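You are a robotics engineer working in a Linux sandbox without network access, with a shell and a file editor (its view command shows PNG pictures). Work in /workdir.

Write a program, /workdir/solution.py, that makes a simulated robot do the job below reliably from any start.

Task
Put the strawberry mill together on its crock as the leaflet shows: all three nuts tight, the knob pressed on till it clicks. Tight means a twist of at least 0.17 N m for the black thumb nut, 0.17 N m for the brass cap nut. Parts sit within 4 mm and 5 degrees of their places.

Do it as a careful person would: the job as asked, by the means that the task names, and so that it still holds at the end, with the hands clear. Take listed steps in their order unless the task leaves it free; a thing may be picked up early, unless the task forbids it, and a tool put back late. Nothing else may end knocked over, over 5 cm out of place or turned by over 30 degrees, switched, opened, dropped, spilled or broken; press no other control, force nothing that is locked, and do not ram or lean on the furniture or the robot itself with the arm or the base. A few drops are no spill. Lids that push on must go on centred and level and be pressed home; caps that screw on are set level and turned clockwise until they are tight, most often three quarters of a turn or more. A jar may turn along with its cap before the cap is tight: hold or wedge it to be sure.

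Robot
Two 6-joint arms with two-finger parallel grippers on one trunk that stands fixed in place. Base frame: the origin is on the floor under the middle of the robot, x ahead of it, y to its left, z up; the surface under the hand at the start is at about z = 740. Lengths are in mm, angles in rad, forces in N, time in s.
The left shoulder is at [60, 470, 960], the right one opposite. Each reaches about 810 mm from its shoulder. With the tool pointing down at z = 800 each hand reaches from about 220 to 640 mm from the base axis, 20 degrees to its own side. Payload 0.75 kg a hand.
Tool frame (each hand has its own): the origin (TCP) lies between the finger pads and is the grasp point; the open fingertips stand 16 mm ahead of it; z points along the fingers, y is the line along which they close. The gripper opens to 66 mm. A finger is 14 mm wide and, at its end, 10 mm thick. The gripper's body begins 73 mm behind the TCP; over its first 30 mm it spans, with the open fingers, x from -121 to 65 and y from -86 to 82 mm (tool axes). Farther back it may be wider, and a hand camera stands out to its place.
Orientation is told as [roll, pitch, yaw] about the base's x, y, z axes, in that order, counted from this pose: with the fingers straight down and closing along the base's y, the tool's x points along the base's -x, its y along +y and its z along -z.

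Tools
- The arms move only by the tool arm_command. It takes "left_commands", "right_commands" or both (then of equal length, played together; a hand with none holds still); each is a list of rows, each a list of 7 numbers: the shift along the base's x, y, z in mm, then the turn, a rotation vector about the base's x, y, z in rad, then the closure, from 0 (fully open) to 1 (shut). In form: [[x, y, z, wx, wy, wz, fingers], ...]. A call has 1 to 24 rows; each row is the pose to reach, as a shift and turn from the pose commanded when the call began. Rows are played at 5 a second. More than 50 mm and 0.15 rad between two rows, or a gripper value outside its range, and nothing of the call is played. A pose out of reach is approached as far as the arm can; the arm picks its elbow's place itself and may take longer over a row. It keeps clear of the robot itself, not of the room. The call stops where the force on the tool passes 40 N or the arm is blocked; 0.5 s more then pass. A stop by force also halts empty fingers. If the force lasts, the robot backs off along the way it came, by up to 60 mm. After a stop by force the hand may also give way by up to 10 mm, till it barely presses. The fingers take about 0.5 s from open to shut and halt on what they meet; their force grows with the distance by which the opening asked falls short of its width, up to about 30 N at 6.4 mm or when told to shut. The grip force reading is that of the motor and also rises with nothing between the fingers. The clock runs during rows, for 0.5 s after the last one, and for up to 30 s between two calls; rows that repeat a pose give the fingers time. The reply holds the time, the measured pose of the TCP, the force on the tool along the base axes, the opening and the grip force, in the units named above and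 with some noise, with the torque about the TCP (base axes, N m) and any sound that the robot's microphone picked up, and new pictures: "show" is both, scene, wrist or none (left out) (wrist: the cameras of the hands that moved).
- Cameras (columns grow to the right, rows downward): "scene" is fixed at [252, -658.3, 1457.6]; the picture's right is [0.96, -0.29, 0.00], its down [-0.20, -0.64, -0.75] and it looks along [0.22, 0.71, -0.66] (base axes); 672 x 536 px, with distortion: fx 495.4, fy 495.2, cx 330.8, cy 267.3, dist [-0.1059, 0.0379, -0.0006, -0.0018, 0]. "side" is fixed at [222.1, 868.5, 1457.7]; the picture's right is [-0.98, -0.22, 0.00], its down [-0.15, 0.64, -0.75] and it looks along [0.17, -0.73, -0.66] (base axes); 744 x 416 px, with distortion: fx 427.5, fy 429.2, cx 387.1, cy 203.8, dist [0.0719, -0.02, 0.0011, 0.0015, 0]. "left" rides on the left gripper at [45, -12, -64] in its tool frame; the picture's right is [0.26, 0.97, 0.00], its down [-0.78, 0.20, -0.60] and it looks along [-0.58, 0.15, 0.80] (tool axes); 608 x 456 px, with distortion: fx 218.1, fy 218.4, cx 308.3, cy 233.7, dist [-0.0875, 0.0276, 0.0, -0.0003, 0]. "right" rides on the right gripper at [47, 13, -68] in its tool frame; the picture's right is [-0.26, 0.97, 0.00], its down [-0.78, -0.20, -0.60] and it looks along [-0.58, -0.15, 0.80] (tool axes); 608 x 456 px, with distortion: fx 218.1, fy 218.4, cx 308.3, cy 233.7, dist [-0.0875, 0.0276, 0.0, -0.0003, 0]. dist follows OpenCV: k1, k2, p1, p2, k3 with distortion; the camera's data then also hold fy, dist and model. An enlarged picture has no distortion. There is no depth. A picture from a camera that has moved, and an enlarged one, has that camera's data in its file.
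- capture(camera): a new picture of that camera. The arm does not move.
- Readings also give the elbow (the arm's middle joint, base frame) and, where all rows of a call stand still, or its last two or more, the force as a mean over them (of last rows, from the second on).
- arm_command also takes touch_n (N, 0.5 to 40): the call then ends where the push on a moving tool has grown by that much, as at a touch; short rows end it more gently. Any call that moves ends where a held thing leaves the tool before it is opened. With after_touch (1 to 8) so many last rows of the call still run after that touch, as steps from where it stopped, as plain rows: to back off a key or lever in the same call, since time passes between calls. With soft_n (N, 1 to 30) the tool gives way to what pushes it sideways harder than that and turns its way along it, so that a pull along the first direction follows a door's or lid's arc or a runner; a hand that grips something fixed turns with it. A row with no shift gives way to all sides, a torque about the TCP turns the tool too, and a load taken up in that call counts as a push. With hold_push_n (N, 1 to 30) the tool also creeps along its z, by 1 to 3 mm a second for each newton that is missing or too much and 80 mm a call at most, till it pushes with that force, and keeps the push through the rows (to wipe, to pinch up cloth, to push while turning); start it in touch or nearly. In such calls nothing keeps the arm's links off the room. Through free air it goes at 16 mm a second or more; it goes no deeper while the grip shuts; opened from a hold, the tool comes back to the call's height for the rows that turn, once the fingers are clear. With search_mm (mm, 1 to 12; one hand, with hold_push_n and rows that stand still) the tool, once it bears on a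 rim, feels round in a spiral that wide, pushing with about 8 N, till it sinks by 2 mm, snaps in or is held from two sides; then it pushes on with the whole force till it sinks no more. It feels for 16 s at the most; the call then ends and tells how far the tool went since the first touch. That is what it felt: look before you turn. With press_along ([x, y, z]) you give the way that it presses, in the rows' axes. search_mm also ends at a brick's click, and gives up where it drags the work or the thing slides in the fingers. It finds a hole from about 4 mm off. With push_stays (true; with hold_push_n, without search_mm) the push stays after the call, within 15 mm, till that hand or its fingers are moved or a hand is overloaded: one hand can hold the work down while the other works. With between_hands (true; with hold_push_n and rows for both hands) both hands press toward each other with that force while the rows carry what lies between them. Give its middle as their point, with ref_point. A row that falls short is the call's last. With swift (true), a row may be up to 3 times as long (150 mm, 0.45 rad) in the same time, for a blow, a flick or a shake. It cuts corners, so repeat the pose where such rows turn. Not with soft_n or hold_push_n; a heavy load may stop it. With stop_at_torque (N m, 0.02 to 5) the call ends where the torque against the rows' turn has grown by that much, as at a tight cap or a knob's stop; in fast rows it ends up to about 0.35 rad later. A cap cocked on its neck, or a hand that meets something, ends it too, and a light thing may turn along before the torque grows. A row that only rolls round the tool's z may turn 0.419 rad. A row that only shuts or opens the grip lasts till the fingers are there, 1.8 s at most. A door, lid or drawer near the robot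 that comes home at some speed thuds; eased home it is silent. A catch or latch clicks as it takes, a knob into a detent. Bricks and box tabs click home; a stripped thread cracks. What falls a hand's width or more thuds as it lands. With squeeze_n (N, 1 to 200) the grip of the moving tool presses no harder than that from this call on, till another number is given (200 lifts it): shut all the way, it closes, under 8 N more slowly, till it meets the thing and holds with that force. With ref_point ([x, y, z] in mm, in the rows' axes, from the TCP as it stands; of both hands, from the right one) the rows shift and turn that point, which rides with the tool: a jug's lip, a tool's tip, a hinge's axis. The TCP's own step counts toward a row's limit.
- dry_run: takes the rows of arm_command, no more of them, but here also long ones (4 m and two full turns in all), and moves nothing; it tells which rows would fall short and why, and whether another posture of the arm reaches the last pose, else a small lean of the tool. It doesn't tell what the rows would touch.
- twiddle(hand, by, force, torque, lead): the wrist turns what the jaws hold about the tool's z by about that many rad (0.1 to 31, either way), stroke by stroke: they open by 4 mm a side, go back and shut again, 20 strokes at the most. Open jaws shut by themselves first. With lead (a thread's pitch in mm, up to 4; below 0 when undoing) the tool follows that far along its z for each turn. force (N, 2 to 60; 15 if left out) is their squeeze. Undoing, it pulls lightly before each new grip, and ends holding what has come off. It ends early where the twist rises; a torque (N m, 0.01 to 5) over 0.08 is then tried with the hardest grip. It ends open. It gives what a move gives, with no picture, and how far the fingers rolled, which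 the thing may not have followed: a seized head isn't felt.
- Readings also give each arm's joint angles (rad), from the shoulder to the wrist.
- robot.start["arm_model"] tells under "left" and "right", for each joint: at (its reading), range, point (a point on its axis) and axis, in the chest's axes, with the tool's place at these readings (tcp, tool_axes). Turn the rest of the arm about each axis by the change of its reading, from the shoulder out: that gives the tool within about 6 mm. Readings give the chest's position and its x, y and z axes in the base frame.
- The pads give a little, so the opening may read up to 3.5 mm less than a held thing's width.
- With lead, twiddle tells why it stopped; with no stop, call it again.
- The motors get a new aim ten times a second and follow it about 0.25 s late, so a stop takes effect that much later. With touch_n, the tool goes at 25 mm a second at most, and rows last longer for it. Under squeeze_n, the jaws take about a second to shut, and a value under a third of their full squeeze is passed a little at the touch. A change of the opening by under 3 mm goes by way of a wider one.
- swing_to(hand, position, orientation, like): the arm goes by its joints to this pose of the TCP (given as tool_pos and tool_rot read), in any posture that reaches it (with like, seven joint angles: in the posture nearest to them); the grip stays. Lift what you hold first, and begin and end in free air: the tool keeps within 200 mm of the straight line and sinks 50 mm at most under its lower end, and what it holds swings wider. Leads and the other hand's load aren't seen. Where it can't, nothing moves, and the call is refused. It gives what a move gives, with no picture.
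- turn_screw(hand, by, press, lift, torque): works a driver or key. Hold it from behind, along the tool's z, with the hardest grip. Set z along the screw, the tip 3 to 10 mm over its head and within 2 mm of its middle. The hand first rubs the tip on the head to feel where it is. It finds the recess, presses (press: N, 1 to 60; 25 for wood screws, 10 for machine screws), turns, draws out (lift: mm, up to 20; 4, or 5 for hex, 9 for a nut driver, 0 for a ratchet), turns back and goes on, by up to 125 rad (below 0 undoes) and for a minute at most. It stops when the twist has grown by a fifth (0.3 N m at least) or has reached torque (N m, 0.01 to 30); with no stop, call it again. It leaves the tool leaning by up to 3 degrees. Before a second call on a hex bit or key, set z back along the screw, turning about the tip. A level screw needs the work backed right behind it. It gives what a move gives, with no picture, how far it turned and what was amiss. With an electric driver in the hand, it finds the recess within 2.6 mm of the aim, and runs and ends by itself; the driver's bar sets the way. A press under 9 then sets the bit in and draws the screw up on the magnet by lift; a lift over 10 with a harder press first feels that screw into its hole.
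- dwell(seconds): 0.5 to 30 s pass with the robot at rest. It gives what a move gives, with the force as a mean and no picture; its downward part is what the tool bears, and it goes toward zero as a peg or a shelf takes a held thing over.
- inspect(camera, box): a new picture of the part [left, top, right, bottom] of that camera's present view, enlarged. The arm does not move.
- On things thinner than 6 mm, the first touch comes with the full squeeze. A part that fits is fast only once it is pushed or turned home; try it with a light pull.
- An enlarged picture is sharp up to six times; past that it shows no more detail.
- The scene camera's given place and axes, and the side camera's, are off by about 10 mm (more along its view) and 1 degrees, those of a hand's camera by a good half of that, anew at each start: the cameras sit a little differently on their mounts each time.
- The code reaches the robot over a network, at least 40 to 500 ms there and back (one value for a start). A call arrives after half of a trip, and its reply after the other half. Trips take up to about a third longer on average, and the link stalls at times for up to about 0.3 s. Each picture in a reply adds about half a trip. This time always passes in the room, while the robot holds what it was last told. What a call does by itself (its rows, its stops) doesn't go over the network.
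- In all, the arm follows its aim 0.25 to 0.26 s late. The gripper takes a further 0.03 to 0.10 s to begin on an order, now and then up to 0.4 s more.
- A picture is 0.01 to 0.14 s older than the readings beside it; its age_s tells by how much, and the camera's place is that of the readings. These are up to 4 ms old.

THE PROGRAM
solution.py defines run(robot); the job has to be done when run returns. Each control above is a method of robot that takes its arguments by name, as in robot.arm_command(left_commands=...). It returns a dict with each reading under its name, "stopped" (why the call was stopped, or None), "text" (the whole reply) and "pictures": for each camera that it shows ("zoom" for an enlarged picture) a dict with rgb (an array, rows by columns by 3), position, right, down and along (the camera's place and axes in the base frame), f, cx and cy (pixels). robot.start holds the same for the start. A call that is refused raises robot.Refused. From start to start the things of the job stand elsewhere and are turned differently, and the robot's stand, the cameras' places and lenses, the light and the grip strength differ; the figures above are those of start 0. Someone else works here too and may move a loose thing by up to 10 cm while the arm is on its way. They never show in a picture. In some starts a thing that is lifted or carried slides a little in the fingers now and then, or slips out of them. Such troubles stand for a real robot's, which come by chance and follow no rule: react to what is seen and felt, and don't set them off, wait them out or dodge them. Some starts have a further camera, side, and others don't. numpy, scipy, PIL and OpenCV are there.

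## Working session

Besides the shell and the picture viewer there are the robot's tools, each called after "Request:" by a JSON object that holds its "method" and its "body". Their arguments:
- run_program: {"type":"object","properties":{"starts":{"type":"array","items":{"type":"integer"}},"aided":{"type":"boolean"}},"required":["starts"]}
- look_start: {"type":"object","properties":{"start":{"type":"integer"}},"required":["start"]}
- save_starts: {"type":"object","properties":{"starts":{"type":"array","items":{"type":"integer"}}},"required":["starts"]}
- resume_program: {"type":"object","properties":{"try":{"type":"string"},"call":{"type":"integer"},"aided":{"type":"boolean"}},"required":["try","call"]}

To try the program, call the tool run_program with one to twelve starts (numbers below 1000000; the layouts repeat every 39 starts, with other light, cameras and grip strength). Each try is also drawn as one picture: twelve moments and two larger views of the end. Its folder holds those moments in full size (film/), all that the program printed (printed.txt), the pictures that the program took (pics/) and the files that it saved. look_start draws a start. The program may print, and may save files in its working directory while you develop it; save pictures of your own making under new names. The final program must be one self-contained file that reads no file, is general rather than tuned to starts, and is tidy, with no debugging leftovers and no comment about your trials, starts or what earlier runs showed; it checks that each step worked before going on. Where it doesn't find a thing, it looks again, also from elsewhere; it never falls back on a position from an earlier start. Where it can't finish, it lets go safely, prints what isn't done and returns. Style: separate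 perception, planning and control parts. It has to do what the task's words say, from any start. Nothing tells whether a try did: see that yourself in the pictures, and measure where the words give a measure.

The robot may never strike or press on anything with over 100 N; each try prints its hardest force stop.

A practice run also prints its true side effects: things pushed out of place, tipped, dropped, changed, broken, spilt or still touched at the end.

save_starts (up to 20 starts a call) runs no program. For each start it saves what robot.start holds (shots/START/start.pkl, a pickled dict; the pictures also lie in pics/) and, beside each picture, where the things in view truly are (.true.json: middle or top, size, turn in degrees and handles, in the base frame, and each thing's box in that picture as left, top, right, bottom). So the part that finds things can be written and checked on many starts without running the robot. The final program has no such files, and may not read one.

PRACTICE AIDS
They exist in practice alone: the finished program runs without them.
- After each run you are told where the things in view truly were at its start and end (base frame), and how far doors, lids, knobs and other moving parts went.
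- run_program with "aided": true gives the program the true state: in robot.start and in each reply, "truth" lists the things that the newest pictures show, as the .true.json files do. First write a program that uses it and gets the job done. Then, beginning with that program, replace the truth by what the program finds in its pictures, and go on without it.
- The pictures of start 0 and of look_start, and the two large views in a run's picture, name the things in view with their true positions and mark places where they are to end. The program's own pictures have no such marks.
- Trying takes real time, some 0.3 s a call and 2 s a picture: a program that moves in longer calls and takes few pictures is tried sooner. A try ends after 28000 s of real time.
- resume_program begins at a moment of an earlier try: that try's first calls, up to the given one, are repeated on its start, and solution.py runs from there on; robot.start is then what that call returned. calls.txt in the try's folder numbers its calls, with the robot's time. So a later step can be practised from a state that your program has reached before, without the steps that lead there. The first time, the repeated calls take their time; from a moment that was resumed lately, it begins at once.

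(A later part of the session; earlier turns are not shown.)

```bash
cd /workdir; cat src/50_arm.py src/60_skills.py
```

```text
# =============================================================================
# Control
# =============================================================================

class Setback(Exception):
    """A step did not go as planned."""


STIFFNESS = np.array([43, 265, 227, 10.4, 37, 10.4])        # of the joints, N m per rad
DROOP = np.array([0, 22, 11, 0, 0, 0]) * 1e-3               # how far each joint hangs below its aim
LEAST_STEP = np.array([0.3, 1.5, 1.5, 0.6, 0.3, 0.8]) * 1e-3
FAST, SLOW = dict(step=120, sweep=0.4, swift=True), dict(step=18, sweep=0.06)     # paces at which the hand rolls
TOUCH = 13.0            # an upward force that the joints' friction does not explain
BEARING = 4.0           # the least upward force that is read when a lowered part has come to rest


class Friction:
    """How far each joint's aim must lead for it to move, learnt by a Kalman filter as the arm moves."""
    USUAL = np.array([4.5, 13, 5, 2.5, 1.5, 4.5]) * 1e-3
    SCATTER = np.array([0.8, 3, 4, 1, 4, 1]) * 1e-3

    def __init__(self):
        self.band = self.USUAL.copy()
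        self.lead = np.zeros(6)
        self.doubt = np.array([np.diag([0.01, band / 3]) ** 2 for band in self.band])

    def forget(self):
        self.lead = np.zeros(6)
        self.doubt[:, 0, 0] += 0.02 ** 2

    def learn(self, last_leg, travel):
        """Take in a move through free air."""
        self.doubt[:, 0, 0] += (0.1 * self.SCATTER + 8 * travel * self.SCATTER) ** 2
        self.doubt[:, 1, 1] += (0.02 * self.band) ** 2
        for k in range(6):
            slid = abs(last_leg[k]) > 1.5 * self.SCATTER[k]
            if slid or abs(self.lead[k]) > self.band[k]:
                way = np.array([1, np.sign(last_leg[k] if slid else self.lead[k])])
                gain = self.doubt[k] @ way / (way @ self.doubt[k] @ way + self.SCATTER[k] ** 2)
                offset, wider = gain * (self.lead[k] - way[1] * self.band[k])
                self.lead[k] -= offset
                self.band[k] = np.clip(self.band[k] + wider, 0.4 * self.USUAL[k], 2.2 * self.USUAL[k])
                self.doubt[k] -= np.outer(gain, way @ self.doubt[k])


class Link:
    """The robot, and its latest readings."""

    def __init__(self, robot):
        self.robot = robot
        self.readings = dict(robot.start)
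        self.clicked = False    # whether a catch was heard since this was last cleared

    def call(self, control, **arguments):
        try:
            reply = getattr(self.robot, control)(**arguments)
        except self.robot.Refused as refusal:
            raise Setback(f'the robot refused a move ({refusal})') from refusal
        self.readings.update(reply)
        heard = str(reply.get('heard'))
        self.clicked = self.clicked or 'click' in heard or 'snap' in heard
        return reply


class Arm:
    """One arm, moved joint by joint so that friction and softness are allowed for."""

    def __init__(self, link, side):
        self.link, self.side = link, side
        start = link.robot.start
        chest = pose(start['chest position'], Rotation.from_matrix(np.transpose(start['chest axes'])).as_matrix())
        self.chain = Chain(start['arm_model'][side], chest)
        self.calibration = Calibration(self.chain)
        self.lens = Picture(start['pictures'][side])
        self.calibration.note_mount(self.read_tool, self.lens.told)
        self.shoulder = self.chain.shoulder
        self.friction = Friction()
        self.idle_torques = [0.11]          # what rolling the open hand has taken, in N m
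        self.closure = 0.0
        self.clear_view = None              # the pixels that the open fingers leave free
        self.held, self.grip = None, None   # the part in the fingers, and its pose in the tool's frame
        self.joints = self.reading('joint angles')[self.chain.used]
        self.take_readings()

    def reading(self, name):
        return np.array(self.link.readings[f'{self.side}_{name}'])

    @property
    def read_tool(self):
        return pose(self.reading('tool_pos'), Rotation.from_euler('xyz', self.reading('tool_rot')).as_matrix() @ FINGERS_DOWN)

    @property
    def tool(self):
        return self.calibration.tool(self.joints)

    @property
    def gap(self):
        return float(self.reading('finger_gap'))

    @property
    def load(self):
        """The pose of the held part."""
        return self.tool @ self.grip

    @property
    def roll(self):
        """The last joint's angle, counted anticlockwise as the hand's camera sees it."""
        return float(self.chain.roll_sign * self.joints[5])

    @property
    def twist(self):
        """The clockwise torque that the upright hand gives beyond its wrist's friction, in N m."""
        return float(self.reading('ft_torque')[2] - np.median(self.idle_torques))

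    def take_readings(self, read_tool=None):
        coarse = self.reading('joint angles')[self.chain.used]
        exact = self.chain.solve(self.read_tool if read_tool is None else read_tool, coarse)
        joints = coarse if exact is None else exact
        self.friction.lead = self.friction.lead + self.joints - joints
        self.joints = joints

    def lens_at(self, tool):
        """The hand's camera at a pose of the tool, to tell what it would see."""
        self.lens.frame = tool @ self.calibration.mount
        return self.lens

    def photograph(self, points=None):
        """A picture from the hand's camera, enlarged to some points if they are given."""
        if points is None:
            picture = Picture(self.link.call('capture', camera=self.side)['pictures'][self.side])
        else:
            size = np.array([self.lens.width, self.lens.height])
            pixels = np.clip(self.lens_at(self.tool).project(points), 0, size)
            half = np.maximum(np.ptp(pixels, axis=0) / 2 + 6, size / 12)
            middle = np.clip((pixels.min(0) + pixels.max(0)) / 2, size / 12, size - size / 12)
            box = [int(v) for v in np.r_[np.maximum(middle - half, 0), np.minimum(middle + half, size)]]
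            picture = Picture(self.link.call('inspect', camera=self.side, box=box)['pictures']['zoom'])
        self.calibration.note_mount(self.read_tool, picture.told)
        self.take_readings(picture.told @ inverse(self.calibration.told_mount))
        picture.side, picture.joints, picture.frame = self.side, self.joints, self.tool @ self.calibration.mount
        return picture

    def send(self, changes, free=True, step=40.0, sweep=0.135, **options):
        """Change the joints' aims by each of the given amounts in turn; True unless the robot stopped.

        A row moves the tool by step mm and turns it by sweep at the most, and the motion starts and ends gently.
        """
        start, before = self.joints - DROOP + self.friction.lead, self.joints
        corners = start + np.vstack([np.zeros(6), changes])
        path = np.vstack([corners[:1]] + [np.linspace(a, b, int(np.abs(a - b).max() / 0.05) + 2)[1:]
                                          for a, b in zip(corners, corners[1:])])
        frames = [self.chain.forward(joints)[0] for joints in path]
        legs = [difference(a, b, a[:3, 3]) for a, b in zip(frames, frames[1:])]
        covered = np.cumsum([0] + [max(norm(d[:3]), norm(d[3:]) * step / sweep, 1e-6) for d in legs])
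        marks = [0.0]
        while marks[-1] < covered[-1]:
            marks.append(marks[-1] + min(step, 10 + 0.8 * marks[-1], 1.5 + 0.55 * (covered[-1] - marks[-1])))
        aims = [self.chain.forward(interpolated(mark, covered, path))[0] for mark in marks]
        for first in range(0, len(aims) - 1, 24):
            base = aims[first]
            rows = [[*map(float, difference(base, aim, base[:3, 3])), self.closure] for aim in aims[first + 1:first + 25]]
            reply = self.link.call('arm_command', **{f'{self.side}_commands': rows}, **options)
            if reply['stopped']:
                break
        self.take_readings()
        moved = self.joints - before
        self.friction.lead = self.friction.lead + changes[-1]
        if reply['stopped']:
            self.friction.forget()
            if self.held and 'left the tool' in reply['stopped']:
                raise Setback(f'the {self.held} slipped out of the fingers')
        elif free:
            self.friction.learn(moved if len(changes) == 1 else moved - changes[-2] + np.sign(moved) * self.friction.band,
                                np.abs(moved[:5]).max())
        return not reply['stopped']

    def follow(self, waypoints, force=None, **options):
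        """Go through some joint readings, with the aims leading by the friction's band and by a force at the end."""
        changes, last = [], self.joints
        for joints in waypoints:
            effort = np.zeros(6) if force is None or joints is not waypoints[-1] else self.lead_for(force)
            way = joints - last + effort
            lead = np.sign(way) * self.friction.band * (np.abs(way) > LEAST_STEP)
            changes.append(joints - self.joints + effort + lead - self.friction.lead)
            last = joints
        return self.send(changes, **options)

    def line(self, goal, start=None):
        """Joint readings along the straight way to a tool pose, or None."""
        tool, joints = (self.tool, self.joints) if start is None else (start, self.calibration.joints_for(start))
        waypoints = []
        way = difference(tool, goal, tool[:3, 3])
        count = int(max(norm(way[:3]) / 30, norm(way[3:]) / 0.12)) + 1
        for k in range(count):
            joints = self.calibration.joints_for(move_about(tool[:3, 3], way * (k + 1) / count) @ tool, joints)
            if joints is None or not self.chain.allows(joints):
                return None
            waypoints.append(joints)
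        return waypoints

    def glide(self, goal, **options):
        waypoints = self.line(goal)
        return waypoints is not None and self.follow(waypoints, **options)

    def settle(self, goal, point=(0, 0, 12.0), within=0.4, height=1.5, tries=8):
        """Bring the tool to a pose, and a point that rides with it very near its place.

        The big joints stick, so the wrist alone makes up the last millimetres.
        """
        for _ in range(tries):
            tool = self.tool
            centre = carry(tool, point)
            error = difference(tool, goal, centre)
            if norm(carry(goal, WRIST)[:2] - carry(tool, WRIST)[:2]) > 2.5 + within or abs(error[2]) > height:
                if not self.glide(goal, step=15) or self.reading('contact_force')[2] > TOUCH:
                    raise Setback('the hand cannot get to its place')
            elif norm(error[:2]) > within or abs(error[5]) > 0.2 * DEG + within / 100:
                weights = np.array([1, 1, 0.2, 10, 10, 100])
                jacobian = self.chain.jacobian(self.joints, centre)[:, 3:] * weights[:, None]
                change = np.linalg.solve(jacobian.T @ jacobian + 10 ** 2 * np.eye(3), jacobian.T @ (error * weights))
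                self.follow([self.joints + np.r_[0, 0, 0, change]])
            else:
                return True
        return False

    def lead_for(self, force):
        """How far the aims must run ahead of the joints for the tool to push with a force."""
        return self.chain.jacobian(self.joints, self.tool[:3, 3])[:3].T @ force / 1000 / STIFFNESS

    def ease(self):
        """Stop pushing on whatever the tool touches."""
        return self.follow([self.joints], free=False, step=10)

    def roll_by(self, angle, **options):
        """Turn the last joint's aim alone; whatever push the other joints give stays."""
        done = self.send([np.eye(6)[5] * self.chain.roll_sign * angle], free=False, **options)
        if done and self.closure < 1 and abs(angle) > 1:
            self.idle_torques.append(abs(self.reading('ft_torque')[2]))
        return done

    def roll_to(self, angle, **options):
        return self.roll_by(angle - self.roll - self.chain.roll_sign * self.friction.lead[5], **options)

    def swing(self, joints):
        """Let the robot take the arm to some joint readings, even through the straight wrist."""
        tool, like = self.chain.forward(joints)[0], self.reading('joint angles')
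        like[self.chain.used] = joints
        angles = Rotation.from_matrix(tool[:3, :3] @ FINGERS_DOWN).as_euler('xyz')
        reply = self.link.call('swing_to', hand=self.side, position=tool[:3, 3].tolist(), orientation=angles.tolist(),
                               like=like.tolist())
        self.take_readings()
        self.friction.forget()
        return not reply['stopped']

    def set_gap(self, gap, **options):
        self.closure = float(np.clip(1 - gap / FULL_GAP, 0, 1))
        self.send([np.zeros(6)], free=False, **options)


# =============================================================================
# Skills: moving, looking and holding
# =============================================================================

GOOD_FIT, POOR_FIT = 0.45, 0.28
# How far a part may have moved in the fingers: on its way, and since a look a moment ago.
SLIDE, SLIGHT_SLIDE = Doubt(4, 3, 5 * DEG, 5 * DEG), Doubt(3, 2, 2 * DEG, 2 * DEG)


def levelled(name, frame):
    """The pose of a part with a slight tilt taken out, about the same middle."""
    if tilt_of(frame) > (5 if name in ('crank', 'bar', 'hopper') else 8) * DEG:
        return frame
    return turned_about(frame, carry(frame, SHAPES[name].middle), turn_between(frame[:3, 2], UP))


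class Workshop:
    """The two arms in their world, and the skills that all steps share."""

    def __init__(self, robot):
        self.link = Link(robot)
        self.arms = [Arm(self.link, side) for side in ('left', 'right')]
        self.world = World()
        self.planner = Planner(self.world, self.arms)
        self.mill = ['crock']   # the parts that have been put together
        self.missing = {}       # parts that are not where they were, with the last place at which they were seen
        self.latest = None      # the last part that a hand went for, and the station

    def other(self, arm):
        return self.arms[arm is self.arms[0]]

    def travel(self, arm, goal):
        if arm.shoulder[1] * (goal[1, 3] - arm.shoulder[1] / 2) < 0:
            self.park(self.other(arm))
        legs = self.planner.route(arm, goal)
        if legs is None:
            raise Setback('there is no free way for the hand')
        for waypoints in legs:
            if not arm.follow(waypoints):
                raise Setback('the hand met something on its way')

    def park(self, arm):
        outward = 0.1 * np.sign(arm.shoulder[1])
        rest = pose(arm.shoulder + 260 * heading(outward) + 50 * UP, pointing(outward, 0.1))
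        if arm.joints[4] < 0:
            joints = arm.calibration.joints_for(rest)
            arm.follow([joints * (1, 1, 1, 0, 0, 0) - (0, 0, 0, 0, 0.4, 0)])
            arm.swing(joints)
        if norm(arm.tool[:3, 3] - rest[:3, 3]) > 40:
            self.travel(arm, rest)

    def sight(self, arm, bodies, doubt, blockers=(), picture=None):
        """Take a close picture of some bodies and find them in it."""
        if picture is None:
            points = np.vstack([carry(b.frame, b.shape.edges[::5, :3]) for b in bodies])
            if doubt.yaw > 1 and bodies[0].shape.period:
                middle = bodies[0].middle if doubt.pivot is None else doubt.pivot
                points = np.vstack([(points - middle) @ about_z(k) + middle for k in range(6)])
            picture = arm.photograph(np.vstack([points + way for way in np.vstack([np.eye(3), -np.eye(3)]) * doubt.shift]))
        fit = locate(picture, bodies, fingers_at(arm.tool, arm.gap) + list(blockers), doubt)
        fit.picture = picture
        return fit

    def in_view(self, arm, *without):
        """What may hide something from an arm's camera, apart from its fingers."""
        held = [Body(SHAPES[arm.held], arm.load)] if arm.held else []
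        return held + [self.world.things[name] for name in self.mill if name not in without and name in self.world.things]

    def lose(self, name, trouble='is not where it was'):
        """Give up the step, and have the part looked for anew."""
        self.missing[name] = self.world.frame(name)[:3, 3]
        raise Setback(f'the {name} {trouble}')

    def mill_in_view(self, arm):
        """The mill's large parts, which tell its pose, and what may hide them."""
        names = [name for name in self.mill if name in ('hopper', 'bar')] or ['crock']
        return [self.world.things[name] for name in names], self.in_view(arm, *names)

    def look_at_mill(self, arm, doubt):
        """Bring the mill's pose up to date, from aside if a held part is in the way."""
        if arm.held:
            bodies, blockers = self.mill_in_view(arm)
            arm.glide(self.planner.vantage(arm, bodies, blockers[1:]), step=20)
        bodies, blockers = self.mill_in_view(arm)
        fit = self.sight(arm, bodies, doubt, blockers)
        if fit.score < POOR_FIT + 0.05:
            fit = max(fit, self.sight(arm, bodies, Doubt(25, 8, 1.5 * DEG, 12 * DEG), blockers), key=lambda f: f.score)
        if fit.score < POOR_FIT:
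            self.lose('crock')
        self.world.move(self.mill, fit.move)

    def glance_at_mill(self, arm):
        """Correct the mill's place by what little of it shows from here."""
        bodies, blockers = self.mill_in_view(arm)
        fit = self.sight(arm, bodies, Doubt(3, 2, 0.7 * DEG, 0.1 * DEG), blockers)
        if fit.score > POOR_FIT + 0.05 and fit.count > 100:
            self.world.move(self.mill, fit.move)

    def approach(self, name, grasp, station):
        """Bring the fingers to their place at a part, steering by pictures."""
        arm, self.latest = station.arm, (name, station)
        self.park(self.other(arm))
        arm.set_gap(station.opening)
        self.travel(arm, station.above)
        for doubt, back in ((Doubt(14, 7, 3 * DEG, 6 * DEG), 14), (Doubt(4, 3, 1.5 * DEG, 2 * DEG), 0)):
            if name in self.mill:
                self.look_at_mill(arm, doubt)
            else:
                part = self.world.things[name]
                fit = self.sight(arm, [part], doubt, self.in_view(arm))
                as_expected = norm(carry(fit.move, part.middle) - part.middle) < 4 and norm(turn_of(fit.move)) < 4 * DEG
                if fit.score < (POOR_FIT - 0.06 if as_expected else GOOD_FIT - 0.07 if back else POOR_FIT):
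                    self.lose(name)
                self.world.put(name, levelled(name, fit.move @ self.world.frame(name)))
                if norm(carry(fit.move, part.middle) - part.middle) > 9:
                    self.latest = None
                    raise Setback(f'the {name} has been moved')
            goal = self.world.frame(name) @ grasp.tool @ pose((0, 0, -back))
            arm.settle(goal, within=1.5 if back else 0.8, height=3 if back else 1.0)
            log('at', back, (difference(arm.tool, goal, goal[:3, 3]) * SIX).round(1))  #dev
        if norm(carry(arm.tool, (0, 0, 12)) - carry(goal, (0, 0, 12))) > 3:
            raise Setback(f'the fingers do not get to the {name}')

    def close_in(self, name, grasp, station):
        """Shut the fingers on a part."""
        arm = station.arm
        self.approach(name, grasp, station)
        arm.set_gap(0)
        log('shut', arm.gap, grasp.width)  #dev
        if not -4.5 < arm.gap - grasp.width < (2.0 if name == 'crock' else 1.0):
            arm.set_gap(station.opening)
            arm.glide(station.above, step=15)
            self.lose(name)

    def pick(self, transfer):
        arm, name = transfer.arm, transfer.name
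        self.close_in(name, transfer.grasp, transfer.pick)
        arm.held, arm.grip = name, inverse(arm.tool) @ self.world.things.pop(name).frame
        arm.glide(shifted(arm.tool, 25 * UP), step=15)
        self.check_grip(arm, SLIDE)

    def check_grip(self, arm, doubt):
        """See how the held part sits in the fingers."""
        tool, held = arm.tool, Body(SHAPES[arm.held], arm.load)
        blockers = self.in_view(arm)[1:] if arm.held in ('sieve', 'paddle') else []
        if arm.gap > 2 and len(visible_edges(arm.lens_at(tool), [held], blockers + fingers_at(tool, arm.gap))) < 60:
            return
        fit = self.sight(arm, [held], doubt, blockers)
        if fit.score < 0.4:
            # A part that is held by a pin swivels on it more readily than it tips.
            swivel = Doubt(8, 5, 8 * DEG, 50 * DEG, carry(tool, (0, 0, 10)))
            wide = self.sight(arm, [held], swivel if arm.gap < 9 else Doubt(15, 10, 20 * DEG, 8 * DEG), blockers)
            fit = wide if wide.score > max(fit.score + 0.05, POOR_FIT) else fit
        if fit.score < POOR_FIT - 0.04 or arm.gap < 2:
            raise Setback(f'the {arm.held} is not in the fingers')
        arm.grip = inverse(arm.tool) @ fit.move @ tool @ arm.grip
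        log('grip', arm.gap, arm.grip[:3, 3], (arm.load[:2, 2] / DEG).round(1))  #dev

    def height(self, arm, seat):
        """How far the held part is above its seat."""
        return float((inverse(seat) @ arm.load)[2, 3])

    def hover(self, arm, seat, height, within):
        arm.settle(seat @ pose((0, 0, height)) @ inverse(arm.grip), arm.grip[:3, 3], within)
        log('hover', err(arm, seat))  #dev

    def lower(self, arm, seat, force=3.0, step=5.0, depth=6.0):
        """Lower the held part towards its seat till it rests on something; give its height."""
        push = 0.0
        while True:
            before = self.height(arm, seat)
            goal = seat @ pose((0, 0, before - (1.5 if push else step))) @ inverse(arm.grip)
            arm.glide(goal, step=8, free=False, force=-push * UP)
            height, felt = self.height(arm, seat), arm.reading('contact_force')[2]
            log('down', push, err(arm, seat), arm.reading('contact_force').round())  #dev
            if height < -depth or (height < 0 and felt > TOUCH):
                return height
            if before - height > step / 2:
                push = 0.0
            elif not push or before - height > 0.7:
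                push = force
            elif felt > BEARING or push > force + 4:
                return height
            else:
                push += 2.5     # what halts the hand may be a sticking joint

    def set_down(self, arm, goal, opening):
        self.travel(arm, shifted(goal, SET_DOWN_RISE * UP) @ inverse(arm.grip))
        self.check_grip(arm, SLIDE)
        arm.glide(shifted(goal, 9 * UP) @ inverse(arm.grip), step=12)
        self.land(arm, goal, opening)

    def land(self, arm, goal, opening):
        """Lower the held part, and let it go once something bears it."""
        if self.lower(arm, goal, 1.5, depth=12) < -12 and arm.reading('contact_force')[2] < TOUCH:
            self.world.clutter = np.vstack([self.world.clutter, goal[:2, 3]])
            raise Setback(f'there is nothing under the {arm.held}')
        self.release(arm, opening, self.world.grounded(arm.held, levelled(arm.held, arm.load)))

    def release(self, arm, opening, frame):
        arm.ease()
        self.world.put(arm.held, frame)
        arm.held = None
        arm.set_gap(opening)
        arm.glide(shifted(arm.tool, 12 * UP) @ pose((0, 0, -20)), step=15)

    def withdraw(self, arm):
        """Take a hand away from whatever it is near or grips."""
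        arm.ease()
        if arm.closure == 1:
            arm.set_gap(arm.gap + 16)
        if arm.joints[4] < 0:
            for back in (100, 50):
                if arm.glide(shifted(arm.tool @ pose((0, 0, -back)), 0.4 * back * UP), step=20):
                    break
            self.park(arm)
        elif arm.tool[2, 3] < TABLE + 220:
            arm.glide(shifted(arm.tool, 15 * UP) @ pose((0, 0, -25)), step=15)

    def put_away(self, arm):
        """Put a held part down in a free place, or note that it has left the fingers."""
        name = arm.held
        arm.set_gap(0)
        if arm.gap < 2:
            self.missing[name], arm.held = arm.load[:3, 3], None
            return
        arm.ease()
        arm.glide(shifted(arm.tool, 30 * UP), step=12)
        with contextlib.suppress(Setback):
            self.check_grip(arm, SLIDE)
        crock, doubt = self.world.frame('crock')[:3, 3], 100 * ('crock' in self.missing)
        goal, opening = self.planner.resting_place(arm, [crock + doubt * heading(k * np.pi / 4) for k in range(8)])
        self.travel(arm, shifted(goal, 35 * UP) @ inverse(arm.grip))
        self.land(arm, goal, opening)

    def shift(self, transfer):
        """Move a part to another place on the table."""
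        log('shift', transfer.name, transfer.arm.side, transfer.cost, transfer.goal[:3, 3])  #dev
        self.pick(transfer)
        self.set_down(transfer.arm, transfer.goal, transfer.place.opening)

    def shove(self, arm, way, share, down=0.0):
        """Push a little harder each time till the tool has gone some share of a short, level way; give how it moved."""
        start = arm.tool
        for push in (0.5, 1.5, 2.5, 3.5, 4.5, 6):
            arm.glide(shifted(start, way), force=push * unit(way) - down * UP, free=False, step=5)
            moved = (arm.tool - start)[:3, 3]
            log('slid', push, way.round(1), moved.round(1), arm.reading('contact_force').round())  #dev
            if moved @ unit(way) > share * norm(way):
                break
        arm.ease()
        return moved

    def nudge(self, plan):
        """Slide a part along with the shut fingertips pressed on its top."""
        arm, name = plan.arm, plan.name
        way = (plan.goal - self.world.frame(name))[:3, 3]
        log('nudge', name, arm.side, plan.cost, plan.grasp.lean / DEG, way)  #dev
        self.approach(name, plan.grasp, plan.pick)
        arm.glide(shifted(arm.tool, -2 * UP), force=-5 * UP, free=False, step=6)
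        self.world.move([name], pose(self.shove(arm, way, 0.7, 5) * (0.7, 0.7, 0)))
        arm.glide(shifted(arm.tool, 15 * UP) @ pose((0, 0, -25)), step=15)
        fit = self.sight(arm, [self.world.things[name]], Doubt(16, 4, 2 * DEG))
        if fit.score < GOOD_FIT - 0.07:
            self.lose(name)
        self.world.put(name, levelled(name, fit.move @ self.world.frame(name)))

    def drag(self, plan):
        """Drag the crock, with what is on it, by one of its ears."""
        arm = plan.arm
        self.close_in('crock', plan.grasp, plan.pick)
        start, hold = self.world.frame('crock'), arm.tool
        way = difference(start, plan.goal, start[:3, 3]) * (1, 1, 0, 0, 0, 1)
        count = int(max(norm(way[:2]) / 20, abs(way[5]) / 0.1)) + 1
        for share in [*np.linspace(0, 1, count + 1)[1:], 1, 1]:
            joints = arm.calibration.joints_for(move_about(start[:3, 3], share * way) @ hold, arm.joints)
            if joints is None or not arm.send([joints - arm.joints], free=False, step=10) or arm.gap < 35:
                break
            log('drag', share, (difference(arm.tool, move_about(start[:3, 3], share * way) @ hold, arm.tool[:3, 3]) * SIX).round(1), arm.gap)  #dev
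        arm.ease()
        end = arm.tool @ inverse(hold) @ start
        self.world.move(self.mill, standing(*end[:2, 3], start[2, 3], yaw_of(end)) @ inverse(start))
        arm.set_gap(FULL_GAP)
        arm.glide(arm.tool @ pose((0, 0, -50)), step=20)
        self.look_at_mill(arm, Doubt(25, 5, 1.5 * DEG, 20 * DEG))
```

```bash
cd /workdir; cat src/70_scout.py src/90_job.py
```

```text
# =============================================================================
# Finding things
# =============================================================================

# Where a hand stops to survey the table: reach from its shoulder, turn towards the middle and lean, in degrees.
SURVEYS = (((300, 0, -10), (530, 15, 0), (530, 42, 0), (400, 45, -10), (300, 22, -10)),
           ((260, -20, -20), (500, -8, 10), (570, 25, 20), (560, 52, 20), (430, 62, -5), (380, 30, -15)))
# The things that the arms are calibrated on: their heights, and views as distance, lean, sway and roll.
CROCK_VIEWS = ((150, 10, 0, 0), (110, 25, 0, 70))
TRAY_VIEWS = ((190, 0, 0, 0), (150, 30, 0, 0), (130, 15, 15, 80), (130, 15, -15, -80), (120, 15, 0, 150))
LANDMARKS = dict(crock=(TABLE, CROCK_VIEWS), hopper=(TABLE + TRAY_FLOOR, TRAY_VIEWS), bar=(TABLE + 16, TRAY_VIEWS))


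class Scout(Workshop):
    """Calibrates the arms and keeps the world's picture true."""

    def __init__(self, robot):
        super().__init__(robot)
        self.pictures = []      # the latest survey
        self.calibrated = False

    def survey(self, stations):
        self.pictures = []
        for arm in self.arms:
            self.park(self.other(arm))
            arm.set_gap(FULL_GAP)
            for reach, inward, lean in stations:
                way = -np.sign(arm.shoulder[1]) * inward * DEG
                station = pose((*(arm.shoulder + reach * heading(way))[:2], TABLE + 270), pointing(way, lean * DEG))
                if self.planner.route(arm, station):
                    self.travel(arm, station)
                    self.pictures.append(arm.photograph())

    def top_view(self, pictures):
        for picture in pictures:
            arm = self.arms[picture.side == 'right']
            picture.frame, picture.free = arm.calibration.tool(picture.joints) @ arm.calibration.mount, arm.clear_view
        return TopView(pictures)

    def usable(self, arm):
        """The survey's pictures that suit an arm: till both are calibrated, only its own."""
        return [p for p in self.pictures if self.calibrated or p.side == arm.side]

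    def map_fixtures(self, pictures):
        view = self.top_view(pictures)
        self.world.table = view.table()
        if self.calibrated or 'leaflet' not in self.world.things:
            self.world.put('leaflet', view.leaflet(self.world.others('leaflet')))
        for name, frame in view.trays().items() if self.calibrated else ():
            self.world.put(name, frame)

    def view_from(self, arm, point, distance, lean=0, sway=0, roll=0):
        """Move a hand to where its camera sees a point; False if it can't."""
        tool = self.planner.viewpoint(arm, point, distance, lean * DEG, sway * DEG, roll * DEG)
        if tool is None or self.planner.route(arm, tool) is None:
            return False
        self.travel(arm, tool)
        return True

    def examine(self, arm, name, place):
        """Look closely at a place for a part.  If it is there, note its pose and give the fit."""
        world, shape = self.world, SHAPES[name]
        names = [n for n in self.mill if n in world.things] if name == 'crock' else []
        rest = dict(crock=0, bar=8, crank=6).get(name, 0)
        height = world.support(place) + rest if self.calibrated else LANDMARKS[name][0]
        guess = pose((*(place - shape.middle)[:2], height))
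        if not self.view_from(arm, carry(guess, shape.middle), 170 if name in LANDMARKS else 130, 10 * (name == 'crock')):
            return None
        doubt = Doubt(20, 10, dict(crank=40, bar=8, hopper=8).get(name, 3) * DEG, np.pi)
        if name in LANDMARKS:
            doubt = Doubt(35, 10, doubt.tilt, np.pi) if self.calibrated else Doubt(50, 20, 7 * DEG, np.pi)
        bodies = [Body(shape, guess)]
        if len(names) > 1:
            move = guess @ inverse(world.frame('crock'))
            bodies = [world.things[n].moved(move) for n in names if n in ('hopper', 'bar')]
        fit = self.sight(arm, bodies, doubt, [] if names else self.in_view(arm))
        fit.frame = fit.move @ guess
        taken = [b for n, b in world.things.items() if n not in (name, *names) and n.split()[-1] in LOOKS]
        least = POOR_FIT if len(names) > 1 else GOOD_FIT - 0.08 * (name in LANDMARKS)
        if fit.score < least or any(norm(b.middle - carry(fit.frame, shape.middle)) < 18 for b in taken):
            return None
        frame = levelled(name, fit.frame)
        if names:
            old = world.frame('crock')
            yaw = yaw_of(old) + wrap(yaw_of(frame) - yaw_of(old), np.pi)
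            world.move(names, standing(*frame[:2, 3], TABLE, yaw) @ inverse(old))
        else:
            world.put(name, frame)
        return fit

    def searches(self, name, arm):
        """Sets of pictures to search for a part, each with the number of places worth a closer look."""
        near = self.missing.get(name)
        if near is None:
            yield self.usable(arm), 1 if self.calibrated else 3
            near = self.missing.get(name)
        if near is not None:
            arm, pictures = arm or self.planner.nearest(near), []
            arm.set_gap(FULL_GAP)
            for along in (-70, 50):
                point = np.array([*near[:2], TABLE + 60 * (name == 'crock')]) + along * heading(bearing(near - arm.shoulder))
                if self.view_from(arm, point, 220):
                    pictures.append(arm.photograph())
            yield pictures, 2
        for stations in SURVEYS[::-1]:
            self.survey(stations)
            yield self.usable(arm), 4

    def find(self, name, arm=None, rounds=4):
        """Search for a part: on the map, round its last place, then in new surveys.  Give the fit, or None."""
        world = self.world
        skipped = self.mill if name == 'crock' else [name]
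        if name != 'crock':
            world.things.pop(name, None)
        look, lift = ('hopper', 60) if name == 'crock' and len(self.mill) > 1 else (name, 0)
        for pictures, count in itertools.islice(self.searches(name, arm), rounds):
            known = [body for other, body in world.things.items() if other not in skipped and 'tray' not in other]
            for place in self.top_view(pictures).candidates(look, known, world.table, lift)[:count] if pictures else ():
                fit = self.examine(arm or self.planner.nearest(place), name, place)
                if fit:
                    self.missing.pop(name, None)
                    return fit
                self.missing.setdefault(name, place)
        return None

    def calibrate(self):
        """Learn the arms' errors from views of the crock and of the large part on each arm's tray."""
        sightings, labels = [], {}
        for arm, own in zip(self.arms, ('hopper', 'bar')):
            pictures = self.usable(arm)
            arm.clear_view = cv2.dilate(finger_mask(pictures), np.ones((15, 15), np.uint8)) == 0
            if not find_mount(arm.calibration, pictures, arm.gap):
                print(f'The {arm.side} camera does not show its fingers clearly.')
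            self.map_fixtures(pictures)
            for name in ('crock', own):
                height, views = LANDMARKS[name]
                for distance, lean, sway, roll in views:
                    roll *= np.sign(arm.shoulder[1]) if name == 'crock' else 1
                    fit = None
                    if name in labels:
                        if not self.view_from(arm, self.world.things[name].middle, distance, lean, sway, roll):
                            continue
                        known = sum(s.calibration is arm.calibration for s in sightings) > 3
                        doubt = Doubt(20, 10, 3 * DEG, 4 * DEG) if known else Doubt(45, 20, 7 * DEG, 9 * DEG)
                        fit = self.sight(arm, [self.world.things[name]], doubt)
                        fit.frame = fit.move @ self.world.frame(name)
                        if fit.score < GOOD_FIT - 0.1:
                            self.missing[name], fit = self.world.frame(name)[:3, 3], None
                    if fit is None:
                        fit = self.find(name, arm)
                        if fit is None:
                            raise Setback(f'the {name} is not to be found')
                        if name not in labels or norm(fit.frame[:2, 3] - places[labels[name]][:2, 3]) > 50:
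                            labels[name] = (name, len(sightings))
                    sightings.append(Sighting(arm.calibration, labels[name], height, fit.frame, fit))
                    places = adjust(sightings)
                    for seen, label in labels.items():
                        self.world.put(seen, places[label])
            self.park(arm)
        self.calibrated = True
        log('misfits', [round(s.misfit) for s in sightings], labels)  #dev

    def explore(self):
        """Calibrate the arms and find the fixtures and the parts, the plainest ones first."""
        if not self.calibrated:
            self.survey(SURVEYS[0])
            self.calibrate()
        self.map_fixtures(self.pictures)
        for name in ('sieve', 'paddle', 'knob', 'cap', 'nut', 'second nut', 'crank'):
            if name not in self.world.things:
                self.find(name, rounds=3)
        self.world.clutter = self.top_view(self.pictures).clutter(self.world.others('left tray', 'right tray'))


# =============================================================================
# The job
# =============================================================================

MOST_SETBACKS = 7       # for one step


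class Assembly(Fastener):
    """The leaflet's steps in their order, and what to do when one goes wrong."""

    def __init__(self, robot):
        super().__init__(robot)
        self.explored = False

    def find_lost(self, name):
        """Search for all that is missing; the crock and the part for this step must turn up."""
        if name in self.missing and norm(self.missing[name] - self.seats(name)[0][:3, 3]) < 130:
            self.find_on_mill(name)
        if 'crock' in self.missing and not self.find('crock'):
            raise Setback('the crock is not to be found')
        for other in [lost for lost in self.missing if lost != name]:
            self.find(other, rounds=1)
        if (name in self.missing or name not in self.world.things) and not (self.find(name) or self.find_on_mill(name)):
            raise Setback(f'the {name} is not to be found')

    def step(self, name):
        self.find_lost(name)
        if name in self.mill:
            arm = self.reach_for(name)
        else:
            crock = self.world.frame('crock')
            ill_placed = name == 'hopper' or self.planner.awkwardness(crock[:2, 3], yaw_of(crock), [name]) > 3.5
            if ill_placed and self.world.frame(name)[2, 3] < TABLE + 40:
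                self.arrange()
            self.link.clicked = False
            arm = self.put_on(name)
        if name in UPRIGHT:
            self.fasten(arm, name)
        self.undone.remove(name)
        snapshot(self, name[:3])  #dev

    def make_safe(self):
        """Leave both hands empty and clear of the work."""
        for arm in sorted(self.arms, key=lambda arm: arm.joints[4] < 0):
            if arm.held == 'knob' and self.link.clicked:
                self.world.put('knob', arm.load)
                self.mill.append('knob')
                arm.held = None
            if arm.held:
                self.put_away(arm)
            if not arm.held:
                self.withdraw(arm)

    def build(self):
        setbacks, troubled = collections.Counter(), False
        while self.undone and setbacks[self.undone[0]] < MOST_SETBACKS:
            name = self.undone[0]
            try:
                if troubled:
                    self.make_safe()
                if not self.explored:
                    self.explore()
                    self.explored = True
                    snapshot(self, 'map')  #dev
                self.step(name)
                troubled = False
            except Exception as setback:
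                print(f'A setback on the way to the {name}: {setback}.')
                log('SETBACK', name, setback, '' if isinstance(setback, Setback) else traceback.format_exc())  #dev
                self.planner.shunned += [self.latest] if self.latest else []
                self.latest = None
                setbacks[name] += 1
                troubled = True

    def touch_up(self):
        try:
            self.centre_hopper()
        except Setback as setback:
            print(f'The hopper is left as it sits in the crock: {setback}.')

    def stand_down(self):
        """Take the hands out of the way, and tell what is not done."""
        if self.undone:
            print(f'The mill is not finished. Not in place or not fast: {", ".join(self.undone)}.')
            self.make_safe()
        for arm in self.arms:
            with contextlib.suppress(Setback):
                self.park(arm)


def run(robot):
    job = Assembly(robot)
    job.build()
    if not job.undone:
        job.touch_up()
    job.stand_down()
```

```bash
cd /workdir; cat src/80_fitting.py
```

```text
# =============================================================================
# Putting parts on the mill
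# =============================================================================

class Seat:
    """Where a part belongs, and how it gets there."""

    def __init__(self, base, offset, turns, lean, rise, align, play, force, slack):
        self.base, self.offset = base, offset   # the part that it sits on, and its place on that part
        self.turns = turns                      # in how many turns it fits
        self.lean = lean                        # how far the hand that brings it may lean
        self.rise, self.align = rise, align     # the heights at which it arrives and at which it is lined up
        self.play = play                        # how far off it may be and still go in
        self.force, self.slack = force, slack   # the push that takes it home, and how high it may then stand


SEATS = {'hopper': Seat('crock', (0, 0, 60), 2, ANY_LEAN, 60, 10, 1.5, 3, 3.0),
         'sieve': Seat('hopper', (0, 0, 3), 24, 25 * DEG, 62, 8, 1.5, 3, 3.0),
         'paddle': Seat('sieve', (0, 0, 3), 24, 25 * DEG, 62, 21, 1.3, 3, 3.5),
         'bar': Seat('hopper', (0, 0, 48.6), 2, ANY_LEAN, 36, 25, 0.9, 8, 3.0),
         'nut': Seat('hopper', (STUD_X, 0, 54.6), 24, 0, 45, 11, 1.0, 3, 6.0),
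         'second nut': Seat('hopper', (-STUD_X, 0, 54.6), 24, 0, 45, 11, 1.0, 3, 6.0),
         'crank': Seat('paddle', (0, 0, 52), 6, ANY_LEAN, 28, 11, 0.6, 2, 3.0),
         'cap': Seat('paddle', (0, 0, 60), 24, 0, 42, 11, 1.0, 3, 6.0),
         'knob': Seat('crank', (CRANK_ARM, 0, 8), 24, 0, 62, 22, 1.0, 3, 14.0)}
# Where to try in turn to get a part in, in units of its play; before some tries the hand looks anew.
PECKS = [size * heading(k * 144 * DEG + size) for k, size in enumerate([0] * 3 + [1] * 5 + [0] + [1.7] * 5)]
NEW_LOOKS = (0, 2, 8)
ROLL_LIMIT = 2.8
BINDING = 0.15          # the rise in torque at which a turn stops, in N m


class Fitter(Scout):
    """Fetches parts and sets them in their places."""

    def __init__(self, robot):
        super().__init__(robot)
        self.undone = list(SEATS)

    def seats(self, name):
        seat = SEATS[name]
        base = self.world.frame(seat.base)
        return [base @ standing(*seat.offset, 2 * np.pi * k / seat.turns) for k in range(seat.turns)]

    def seat_for(self, name, frame):
        """Of the part's seats, the one that is turned most like a pose."""
        best = max(self.seats(name), key=lambda seat: seat[:3, 0] @ frame[:3, 0])
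        return best @ standing(0, 0, 0, yaw_of(inverse(best) @ frame)) if SEATS[name].turns > 6 else best

    def arrange(self, clear_of=None):
        """Drag the crock to where an upright hand reaches all its threads, or else out of a part's way."""
        for _ in range(4):
            plan = self.planner.workplace(self.undone, self.mill, clear_of)
            if plan is None:
                return
            goal, in_the_way = plan
            way = np.linspace(self.world.frame('crock')[:3, 3], goal[:3, 3], 10)
            for name in in_the_way:
                transfer = self.planner.aside(name, self.planner.nearest(goal[:3, 3]), way)
                if transfer:
                    self.shift(transfer)
            hold = self.planner.drag(goal, self.mill)
            if hold is None:
                raise Setback('the crock cannot be taken by an ear')
            self.drag(hold)

    def free(self, name):
        """Drag the mill away from a part that it hems in, and move that part into the open."""
        before = self.world.frame('crock')[:3, 3]
        self.arrange(name)
        way = np.linspace(before, self.world.frame('crock')[:3, 3], 10)
        transfer = self.planner.aside(name, self.planner.nearest(before), way)
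        if transfer:
            self.shift(transfer)
        self.arrange()

    def make_room(self, name):
        """Slide a part out of its corner, or take a neighbour away from it; False if neither can be done."""
        plan = self.planner.way_out(name)
        if plan:
            self.nudge(plan)
            return True
        avoid = [self.world.frame(other)[:3, 3] for other in (name, 'crock')]
        for other in self.planner.neighbours(name, self.mill):
            transfer = self.planner.aside(other, self.planner.nearest(avoid[1]), avoid)
            if transfer:
                self.shift(transfer)
                return True
        return False

    def fetch(self, name):
        """Bring a part over its seat; give the last transfer."""
        seat = SEATS[name]
        for _ in range(4):
            if self.planner.finger_room(name) >= SCANT_ROOM or not self.make_room(name):
                break
        for _ in range(4):
            seats = self.seats(name)
            transfer = self.planner.next_leg(name, seats, seat.rise, seat.lean)
            if not transfer:
                self.free(name)
            elif any(transfer.goal is goal for goal in seats):
                log('fetch', name, transfer.arm.side, transfer.cost, transfer.grasp.lean / DEG, transfer.pick.opening, transfer.place.opening)  #dev
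                self.pick(transfer)
                self.travel(transfer.arm, shifted(transfer.goal, seat.rise * UP) @ inverse(transfer.arm.grip))
                return transfer
            else:
                self.shift(transfer)
        self.lose(name, 'lies where no hand can take it')

    def sight_point(self, arm, body, point, doubt, blockers):
        """Where a point of a body truly is, from two pictures taken with the hand rolled round."""
        information, push = np.diag(np.array([8, 8, 1.5]) ** -2.0), np.zeros(3)
        for roll in (-0.3, ROLL_LIMIT):
            arm.roll_to(roll)
            fit = self.sight(arm, [body], doubt, [Body(SHAPES[arm.held], arm.load), *blockers])
            if fit.score > 0.35:
                found = carry(fit.move, point)
                ray = unit(found - fit.picture.eye)
                across = (np.eye(3) - np.outer(ray, ray)) / 0.25 ** 2
                information, push = information + across, push + across @ (found - point)
        if not push.any():
            raise Setback(f'the place for the {arm.held} is not to be seen')
        log('sighted', np.linalg.solve(information, push))  #dev
        return point + np.linalg.solve(information, push)

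    def look_at_paddle(self, arm, yaw_doubt=4 * DEG):
        """See how the paddle is turned, and where its shaft stands as seen from here."""
        doubt = Doubt(4, 0.8, 0.4 * DEG, yaw_doubt)
        fit = self.sight(arm, [self.world.things['paddle']], doubt, self.in_view(arm, 'paddle'))
        if fit.score > POOR_FIT:
            self.world.move(['paddle'], fit.move)

    def centre_paddle(self, *along):
        """Forget where the paddle was seen from nearby: the bar holds it in the middle of the hopper."""
        middle = carry(self.world.frame('hopper'), np.add(SEATS['sieve'].offset, SEATS['paddle'].offset))
        self.world.move(['paddle', *along], pose(middle - self.world.frame('paddle')[:3, 3]))

    def find_flats(self):
        """See how the paddle's hexagon is turned before the crank comes to hide it."""
        shaft = carry(self.world.frame('paddle'), SEATS['crank'].offset)
        arm = self.planner.nearest(shaft)
        arm.set_gap(FULL_GAP)
        if self.view_from(arm, shaft, 85, 5):
            self.look_at_mill(arm, Doubt(10, 5, 1 * DEG, 3 * DEG))
            self.centre_paddle()
            self.look_at_paddle(arm, np.pi)
            log('flats', yaw_of(self.world.frame('paddle')) / DEG, truths(['paddle']))  #dev

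    def line_up_on_pin(self, arm, name, goal):
        """Hold a nut or the knob just over its pin; give the seat under the pin as it is seen."""
        things = self.world.things
        if name == 'knob':
            tip = carry(goal, (0, 0, 18))
            seen = self.sight_point(arm, things['crank'], tip, Doubt(5, 2, 1 * DEG, 6 * DEG), [things['cap']])
        else:
            peg = Body(SHAPES['thread' if name == 'cap' else 'stud'], goal)
            tip, seen = peg.middle, self.sight_point(arm, peg, peg.middle, Doubt(5, 1), [])
        goal = standing(*(goal[:3, 3] + seen - tip), yaw_of(arm.load))
        self.check_grip(arm, SLIGHT_SLIDE)
        self.hover(arm, goal, SEATS[name].align + 1, 1)
        self.check_grip(arm, SLIGHT_SLIDE)
        if name in SCREWS and (norm(arm.grip[:2, 3]) > 2.5 or norm(arm.grip[:2, 2]) > 4.5 * DEG):
            raise Setback(f'the {name} sits askew in the fingers')
        return goal

    def line_up(self, arm, name):
        """Hold a part just over its seat; give the seat."""
        seat = SEATS[name]
        self.check_grip(arm, SLIDE)
        self.look_at_mill(arm, Doubt(10, 5, 1 * DEG, 3 * DEG))
        goal = self.seat_for(name, arm.load)
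        self.hover(arm, goal, seat.rise, 2)
        if name in UPRIGHT:
            return self.line_up_on_pin(arm, name, goal)
        if name == 'crank':
            self.centre_paddle()
            self.look_at_paddle(arm)
        self.hover(arm, self.seat_for(name, arm.load), seat.align + (8 if name == 'crank' else 4), 1)
        self.check_grip(arm, SLIGHT_SLIDE)
        if name == 'crank':
            self.look_at_paddle(arm)
        else:
            self.glance_at_mill(arm)
        return self.seat_for(name, arm.load)

    def catches(self, arm, goal, height):
        """Give a nut its first turn; True if it has taken the thread.  If not, the turn is undone."""
        start = arm.roll
        arm.roll_to(-ROLL_LIMIT, stop_at_torque=BINDING)
        now = self.height(arm, goal)
        log('first turn', height, now, err(arm, goal))  #dev
        if 0.6 < height - now < 3.3 or 1 < now < SEATS[arm.held].slack:
            return True
        arm.ease()
        arm.roll_to(start + 0.1)
        return False

    def insert(self, arm, name):
        """Get the held part into its place; give the seat."""
        seat, goal, height = SEATS[name], None, None
        for count, peck in enumerate(PECKS[::2] if name in SCREWS else PECKS):
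            if count in NEW_LOOKS or name in SCREWS:
                if count:
                    arm.glide(shifted(arm.tool, (seat.rise - self.height(arm, goal)) * UP), step=12)
                goal, height = self.line_up(arm, name), seat.align
            aim = shifted(goal, seat.play * peck)
            self.hover(arm, aim, height, 0.5 if seat.play > 1 else 0.3)
            height = self.lower(arm, aim, seat.force, 4.0)
            log('lowered', name, height)  #dev
            if self.catches(arm, goal, height) if name in SCREWS else height < seat.slack:
                return goal
            arm.ease()
            if height > seat.align + 12:
                break
            height += 3.5
        raise Setback(f'the {name} does not go in')

    def put_on(self, name):
        """Fetch a part and set it in its place; give the arm.  The fingers stay shut on a nut or the knob."""
        if name == 'crank':
            self.find_flats()
        transfer = self.fetch(name)
        arm = transfer.arm
        goal = self.insert(arm, name)
        if name in UPRIGHT:
            self.world.put(name, arm.load)
            arm.held = None
        else:
            if name in ('sieve', 'paddle'):
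                # They have more play than the bar's holes allow for, so they are let go in the very middle.
                arm.ease()
                self.hover(arm, goal, self.height(arm, goal) + 2.2, 0.3)
            self.release(arm, transfer.place.opening, self.seats(name)[0] if name == 'hopper' else goal)
            if name == 'crank':
                self.centre_paddle(name)
            self.check_seated(arm, name)
        self.mill.append(name)
        return arm

    def offset_on_mill(self, arm, name):
        """Where a part is seen from here, in the frame of its seat; None if it is not seen."""
        world, base = self.world, 'hopper' if 'hopper' in self.mill else 'crock'
        blockers = self.in_view(arm, base) + [world.things[name]]
        around = self.sight(arm, [world.things[base]], Doubt(8, 5, 1 * DEG, 5 * DEG), blockers)
        if around.score > POOR_FIT:
            world.move(self.mill + [name], around.move)
        goal = world.frame(name)
        if name == 'sieve':
            pin = Body(SHAPES['sieve pin'], goal @ pose((0, 0, 3)))
            fit = self.sight(arm, [pin], Doubt(5, 0.5), self.in_view(arm))
            fit.move = pose(carry(fit.move, pin.middle) - pin.middle)
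        else:
            doubt = Doubt(6, 6, 5 * DEG, (30 if name in ('paddle', 'crank') else 4) * DEG)
            fit = self.sight(arm, [world.things[name]], doubt, self.in_view(arm), around.picture)
        off = inverse(goal) @ fit.move @ goal
        log('seated', name, around.score, fit.score, off[:3, 3], tilt_of(off) / DEG, yaw_of(off) / DEG, truths([name]))  #dev
        return off if fit.score > POOR_FIT else None

    def check_seated(self, arm, name):
        """Look whether a part sits as it should on the mill.  The crank hangs a little till its cap is on."""
        world, off = self.world, None
        if name in ('hopper', 'bar', 'crank'):
            arm.set_gap(FULL_GAP)
        for distance, lean, roll in ((95, 5, 0), (110, 10, 70)):
            self.view_from(arm, carry(world.frame('crock'), (0, 0, 110)), distance, lean, roll=roll)
            off = self.offset_on_mill(arm, name)
            if (off is not None and norm(off[:2, 3]) < 3.8 and abs(off[2, 3]) < 4.5
                    and tilt_of(off) < (11 if name == 'crank' else 4) * DEG):
                shift = off[:2, 3] * (name in ('hopper', 'sieve'))
                world.put(name, world.frame(name) @ standing(*shift, 0, yaw_of(off) * (name != 'bar')))
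                return
        if off is None:
            self.lose(name)
        world.put(name, world.frame(name) @ off)
        raise Setback(f'the {name} does not sit right')

    def find_on_mill(self, name):
        """Look for a part that was lost over its seat.  A nut or the knob that is on its pin joins the mill."""
        world, guess = self.world, self.seats(name)[0] @ pose((0, 0, 6))
        arm, part = self.planner.nearest(guess[:3, 3]), Body(SHAPES[name], guess)
        world.things.pop(name, None)
        arm.set_gap(FULL_GAP)
        if not self.view_from(arm, part.middle, 130, 5):
            return False
        fit = self.sight(arm, [part], Doubt(20, 12, 20 * DEG, np.pi), self.in_view(arm))
        if fit.score < GOOD_FIT:
            return False
        world.put(name, levelled(name, fit.move @ guess))
        bodies, blockers = self.mill_in_view(arm)
        around = self.sight(arm, bodies, Doubt(12, 5, 1 * DEG, 5 * DEG), blockers + [world.things[name]])
        if around.score > POOR_FIT:
            world.move(self.mill, around.move)
        off = (inverse(self.seats(name)[0]) @ world.frame(name))[:3, 3]
        if name in UPRIGHT and norm(off[:2]) < 3.5 and off[2] < SEATS[name].slack + 3:
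            self.mill.append(name)
        for found in (name, 'crock'):
            self.missing.pop(found, None)
        return True
```

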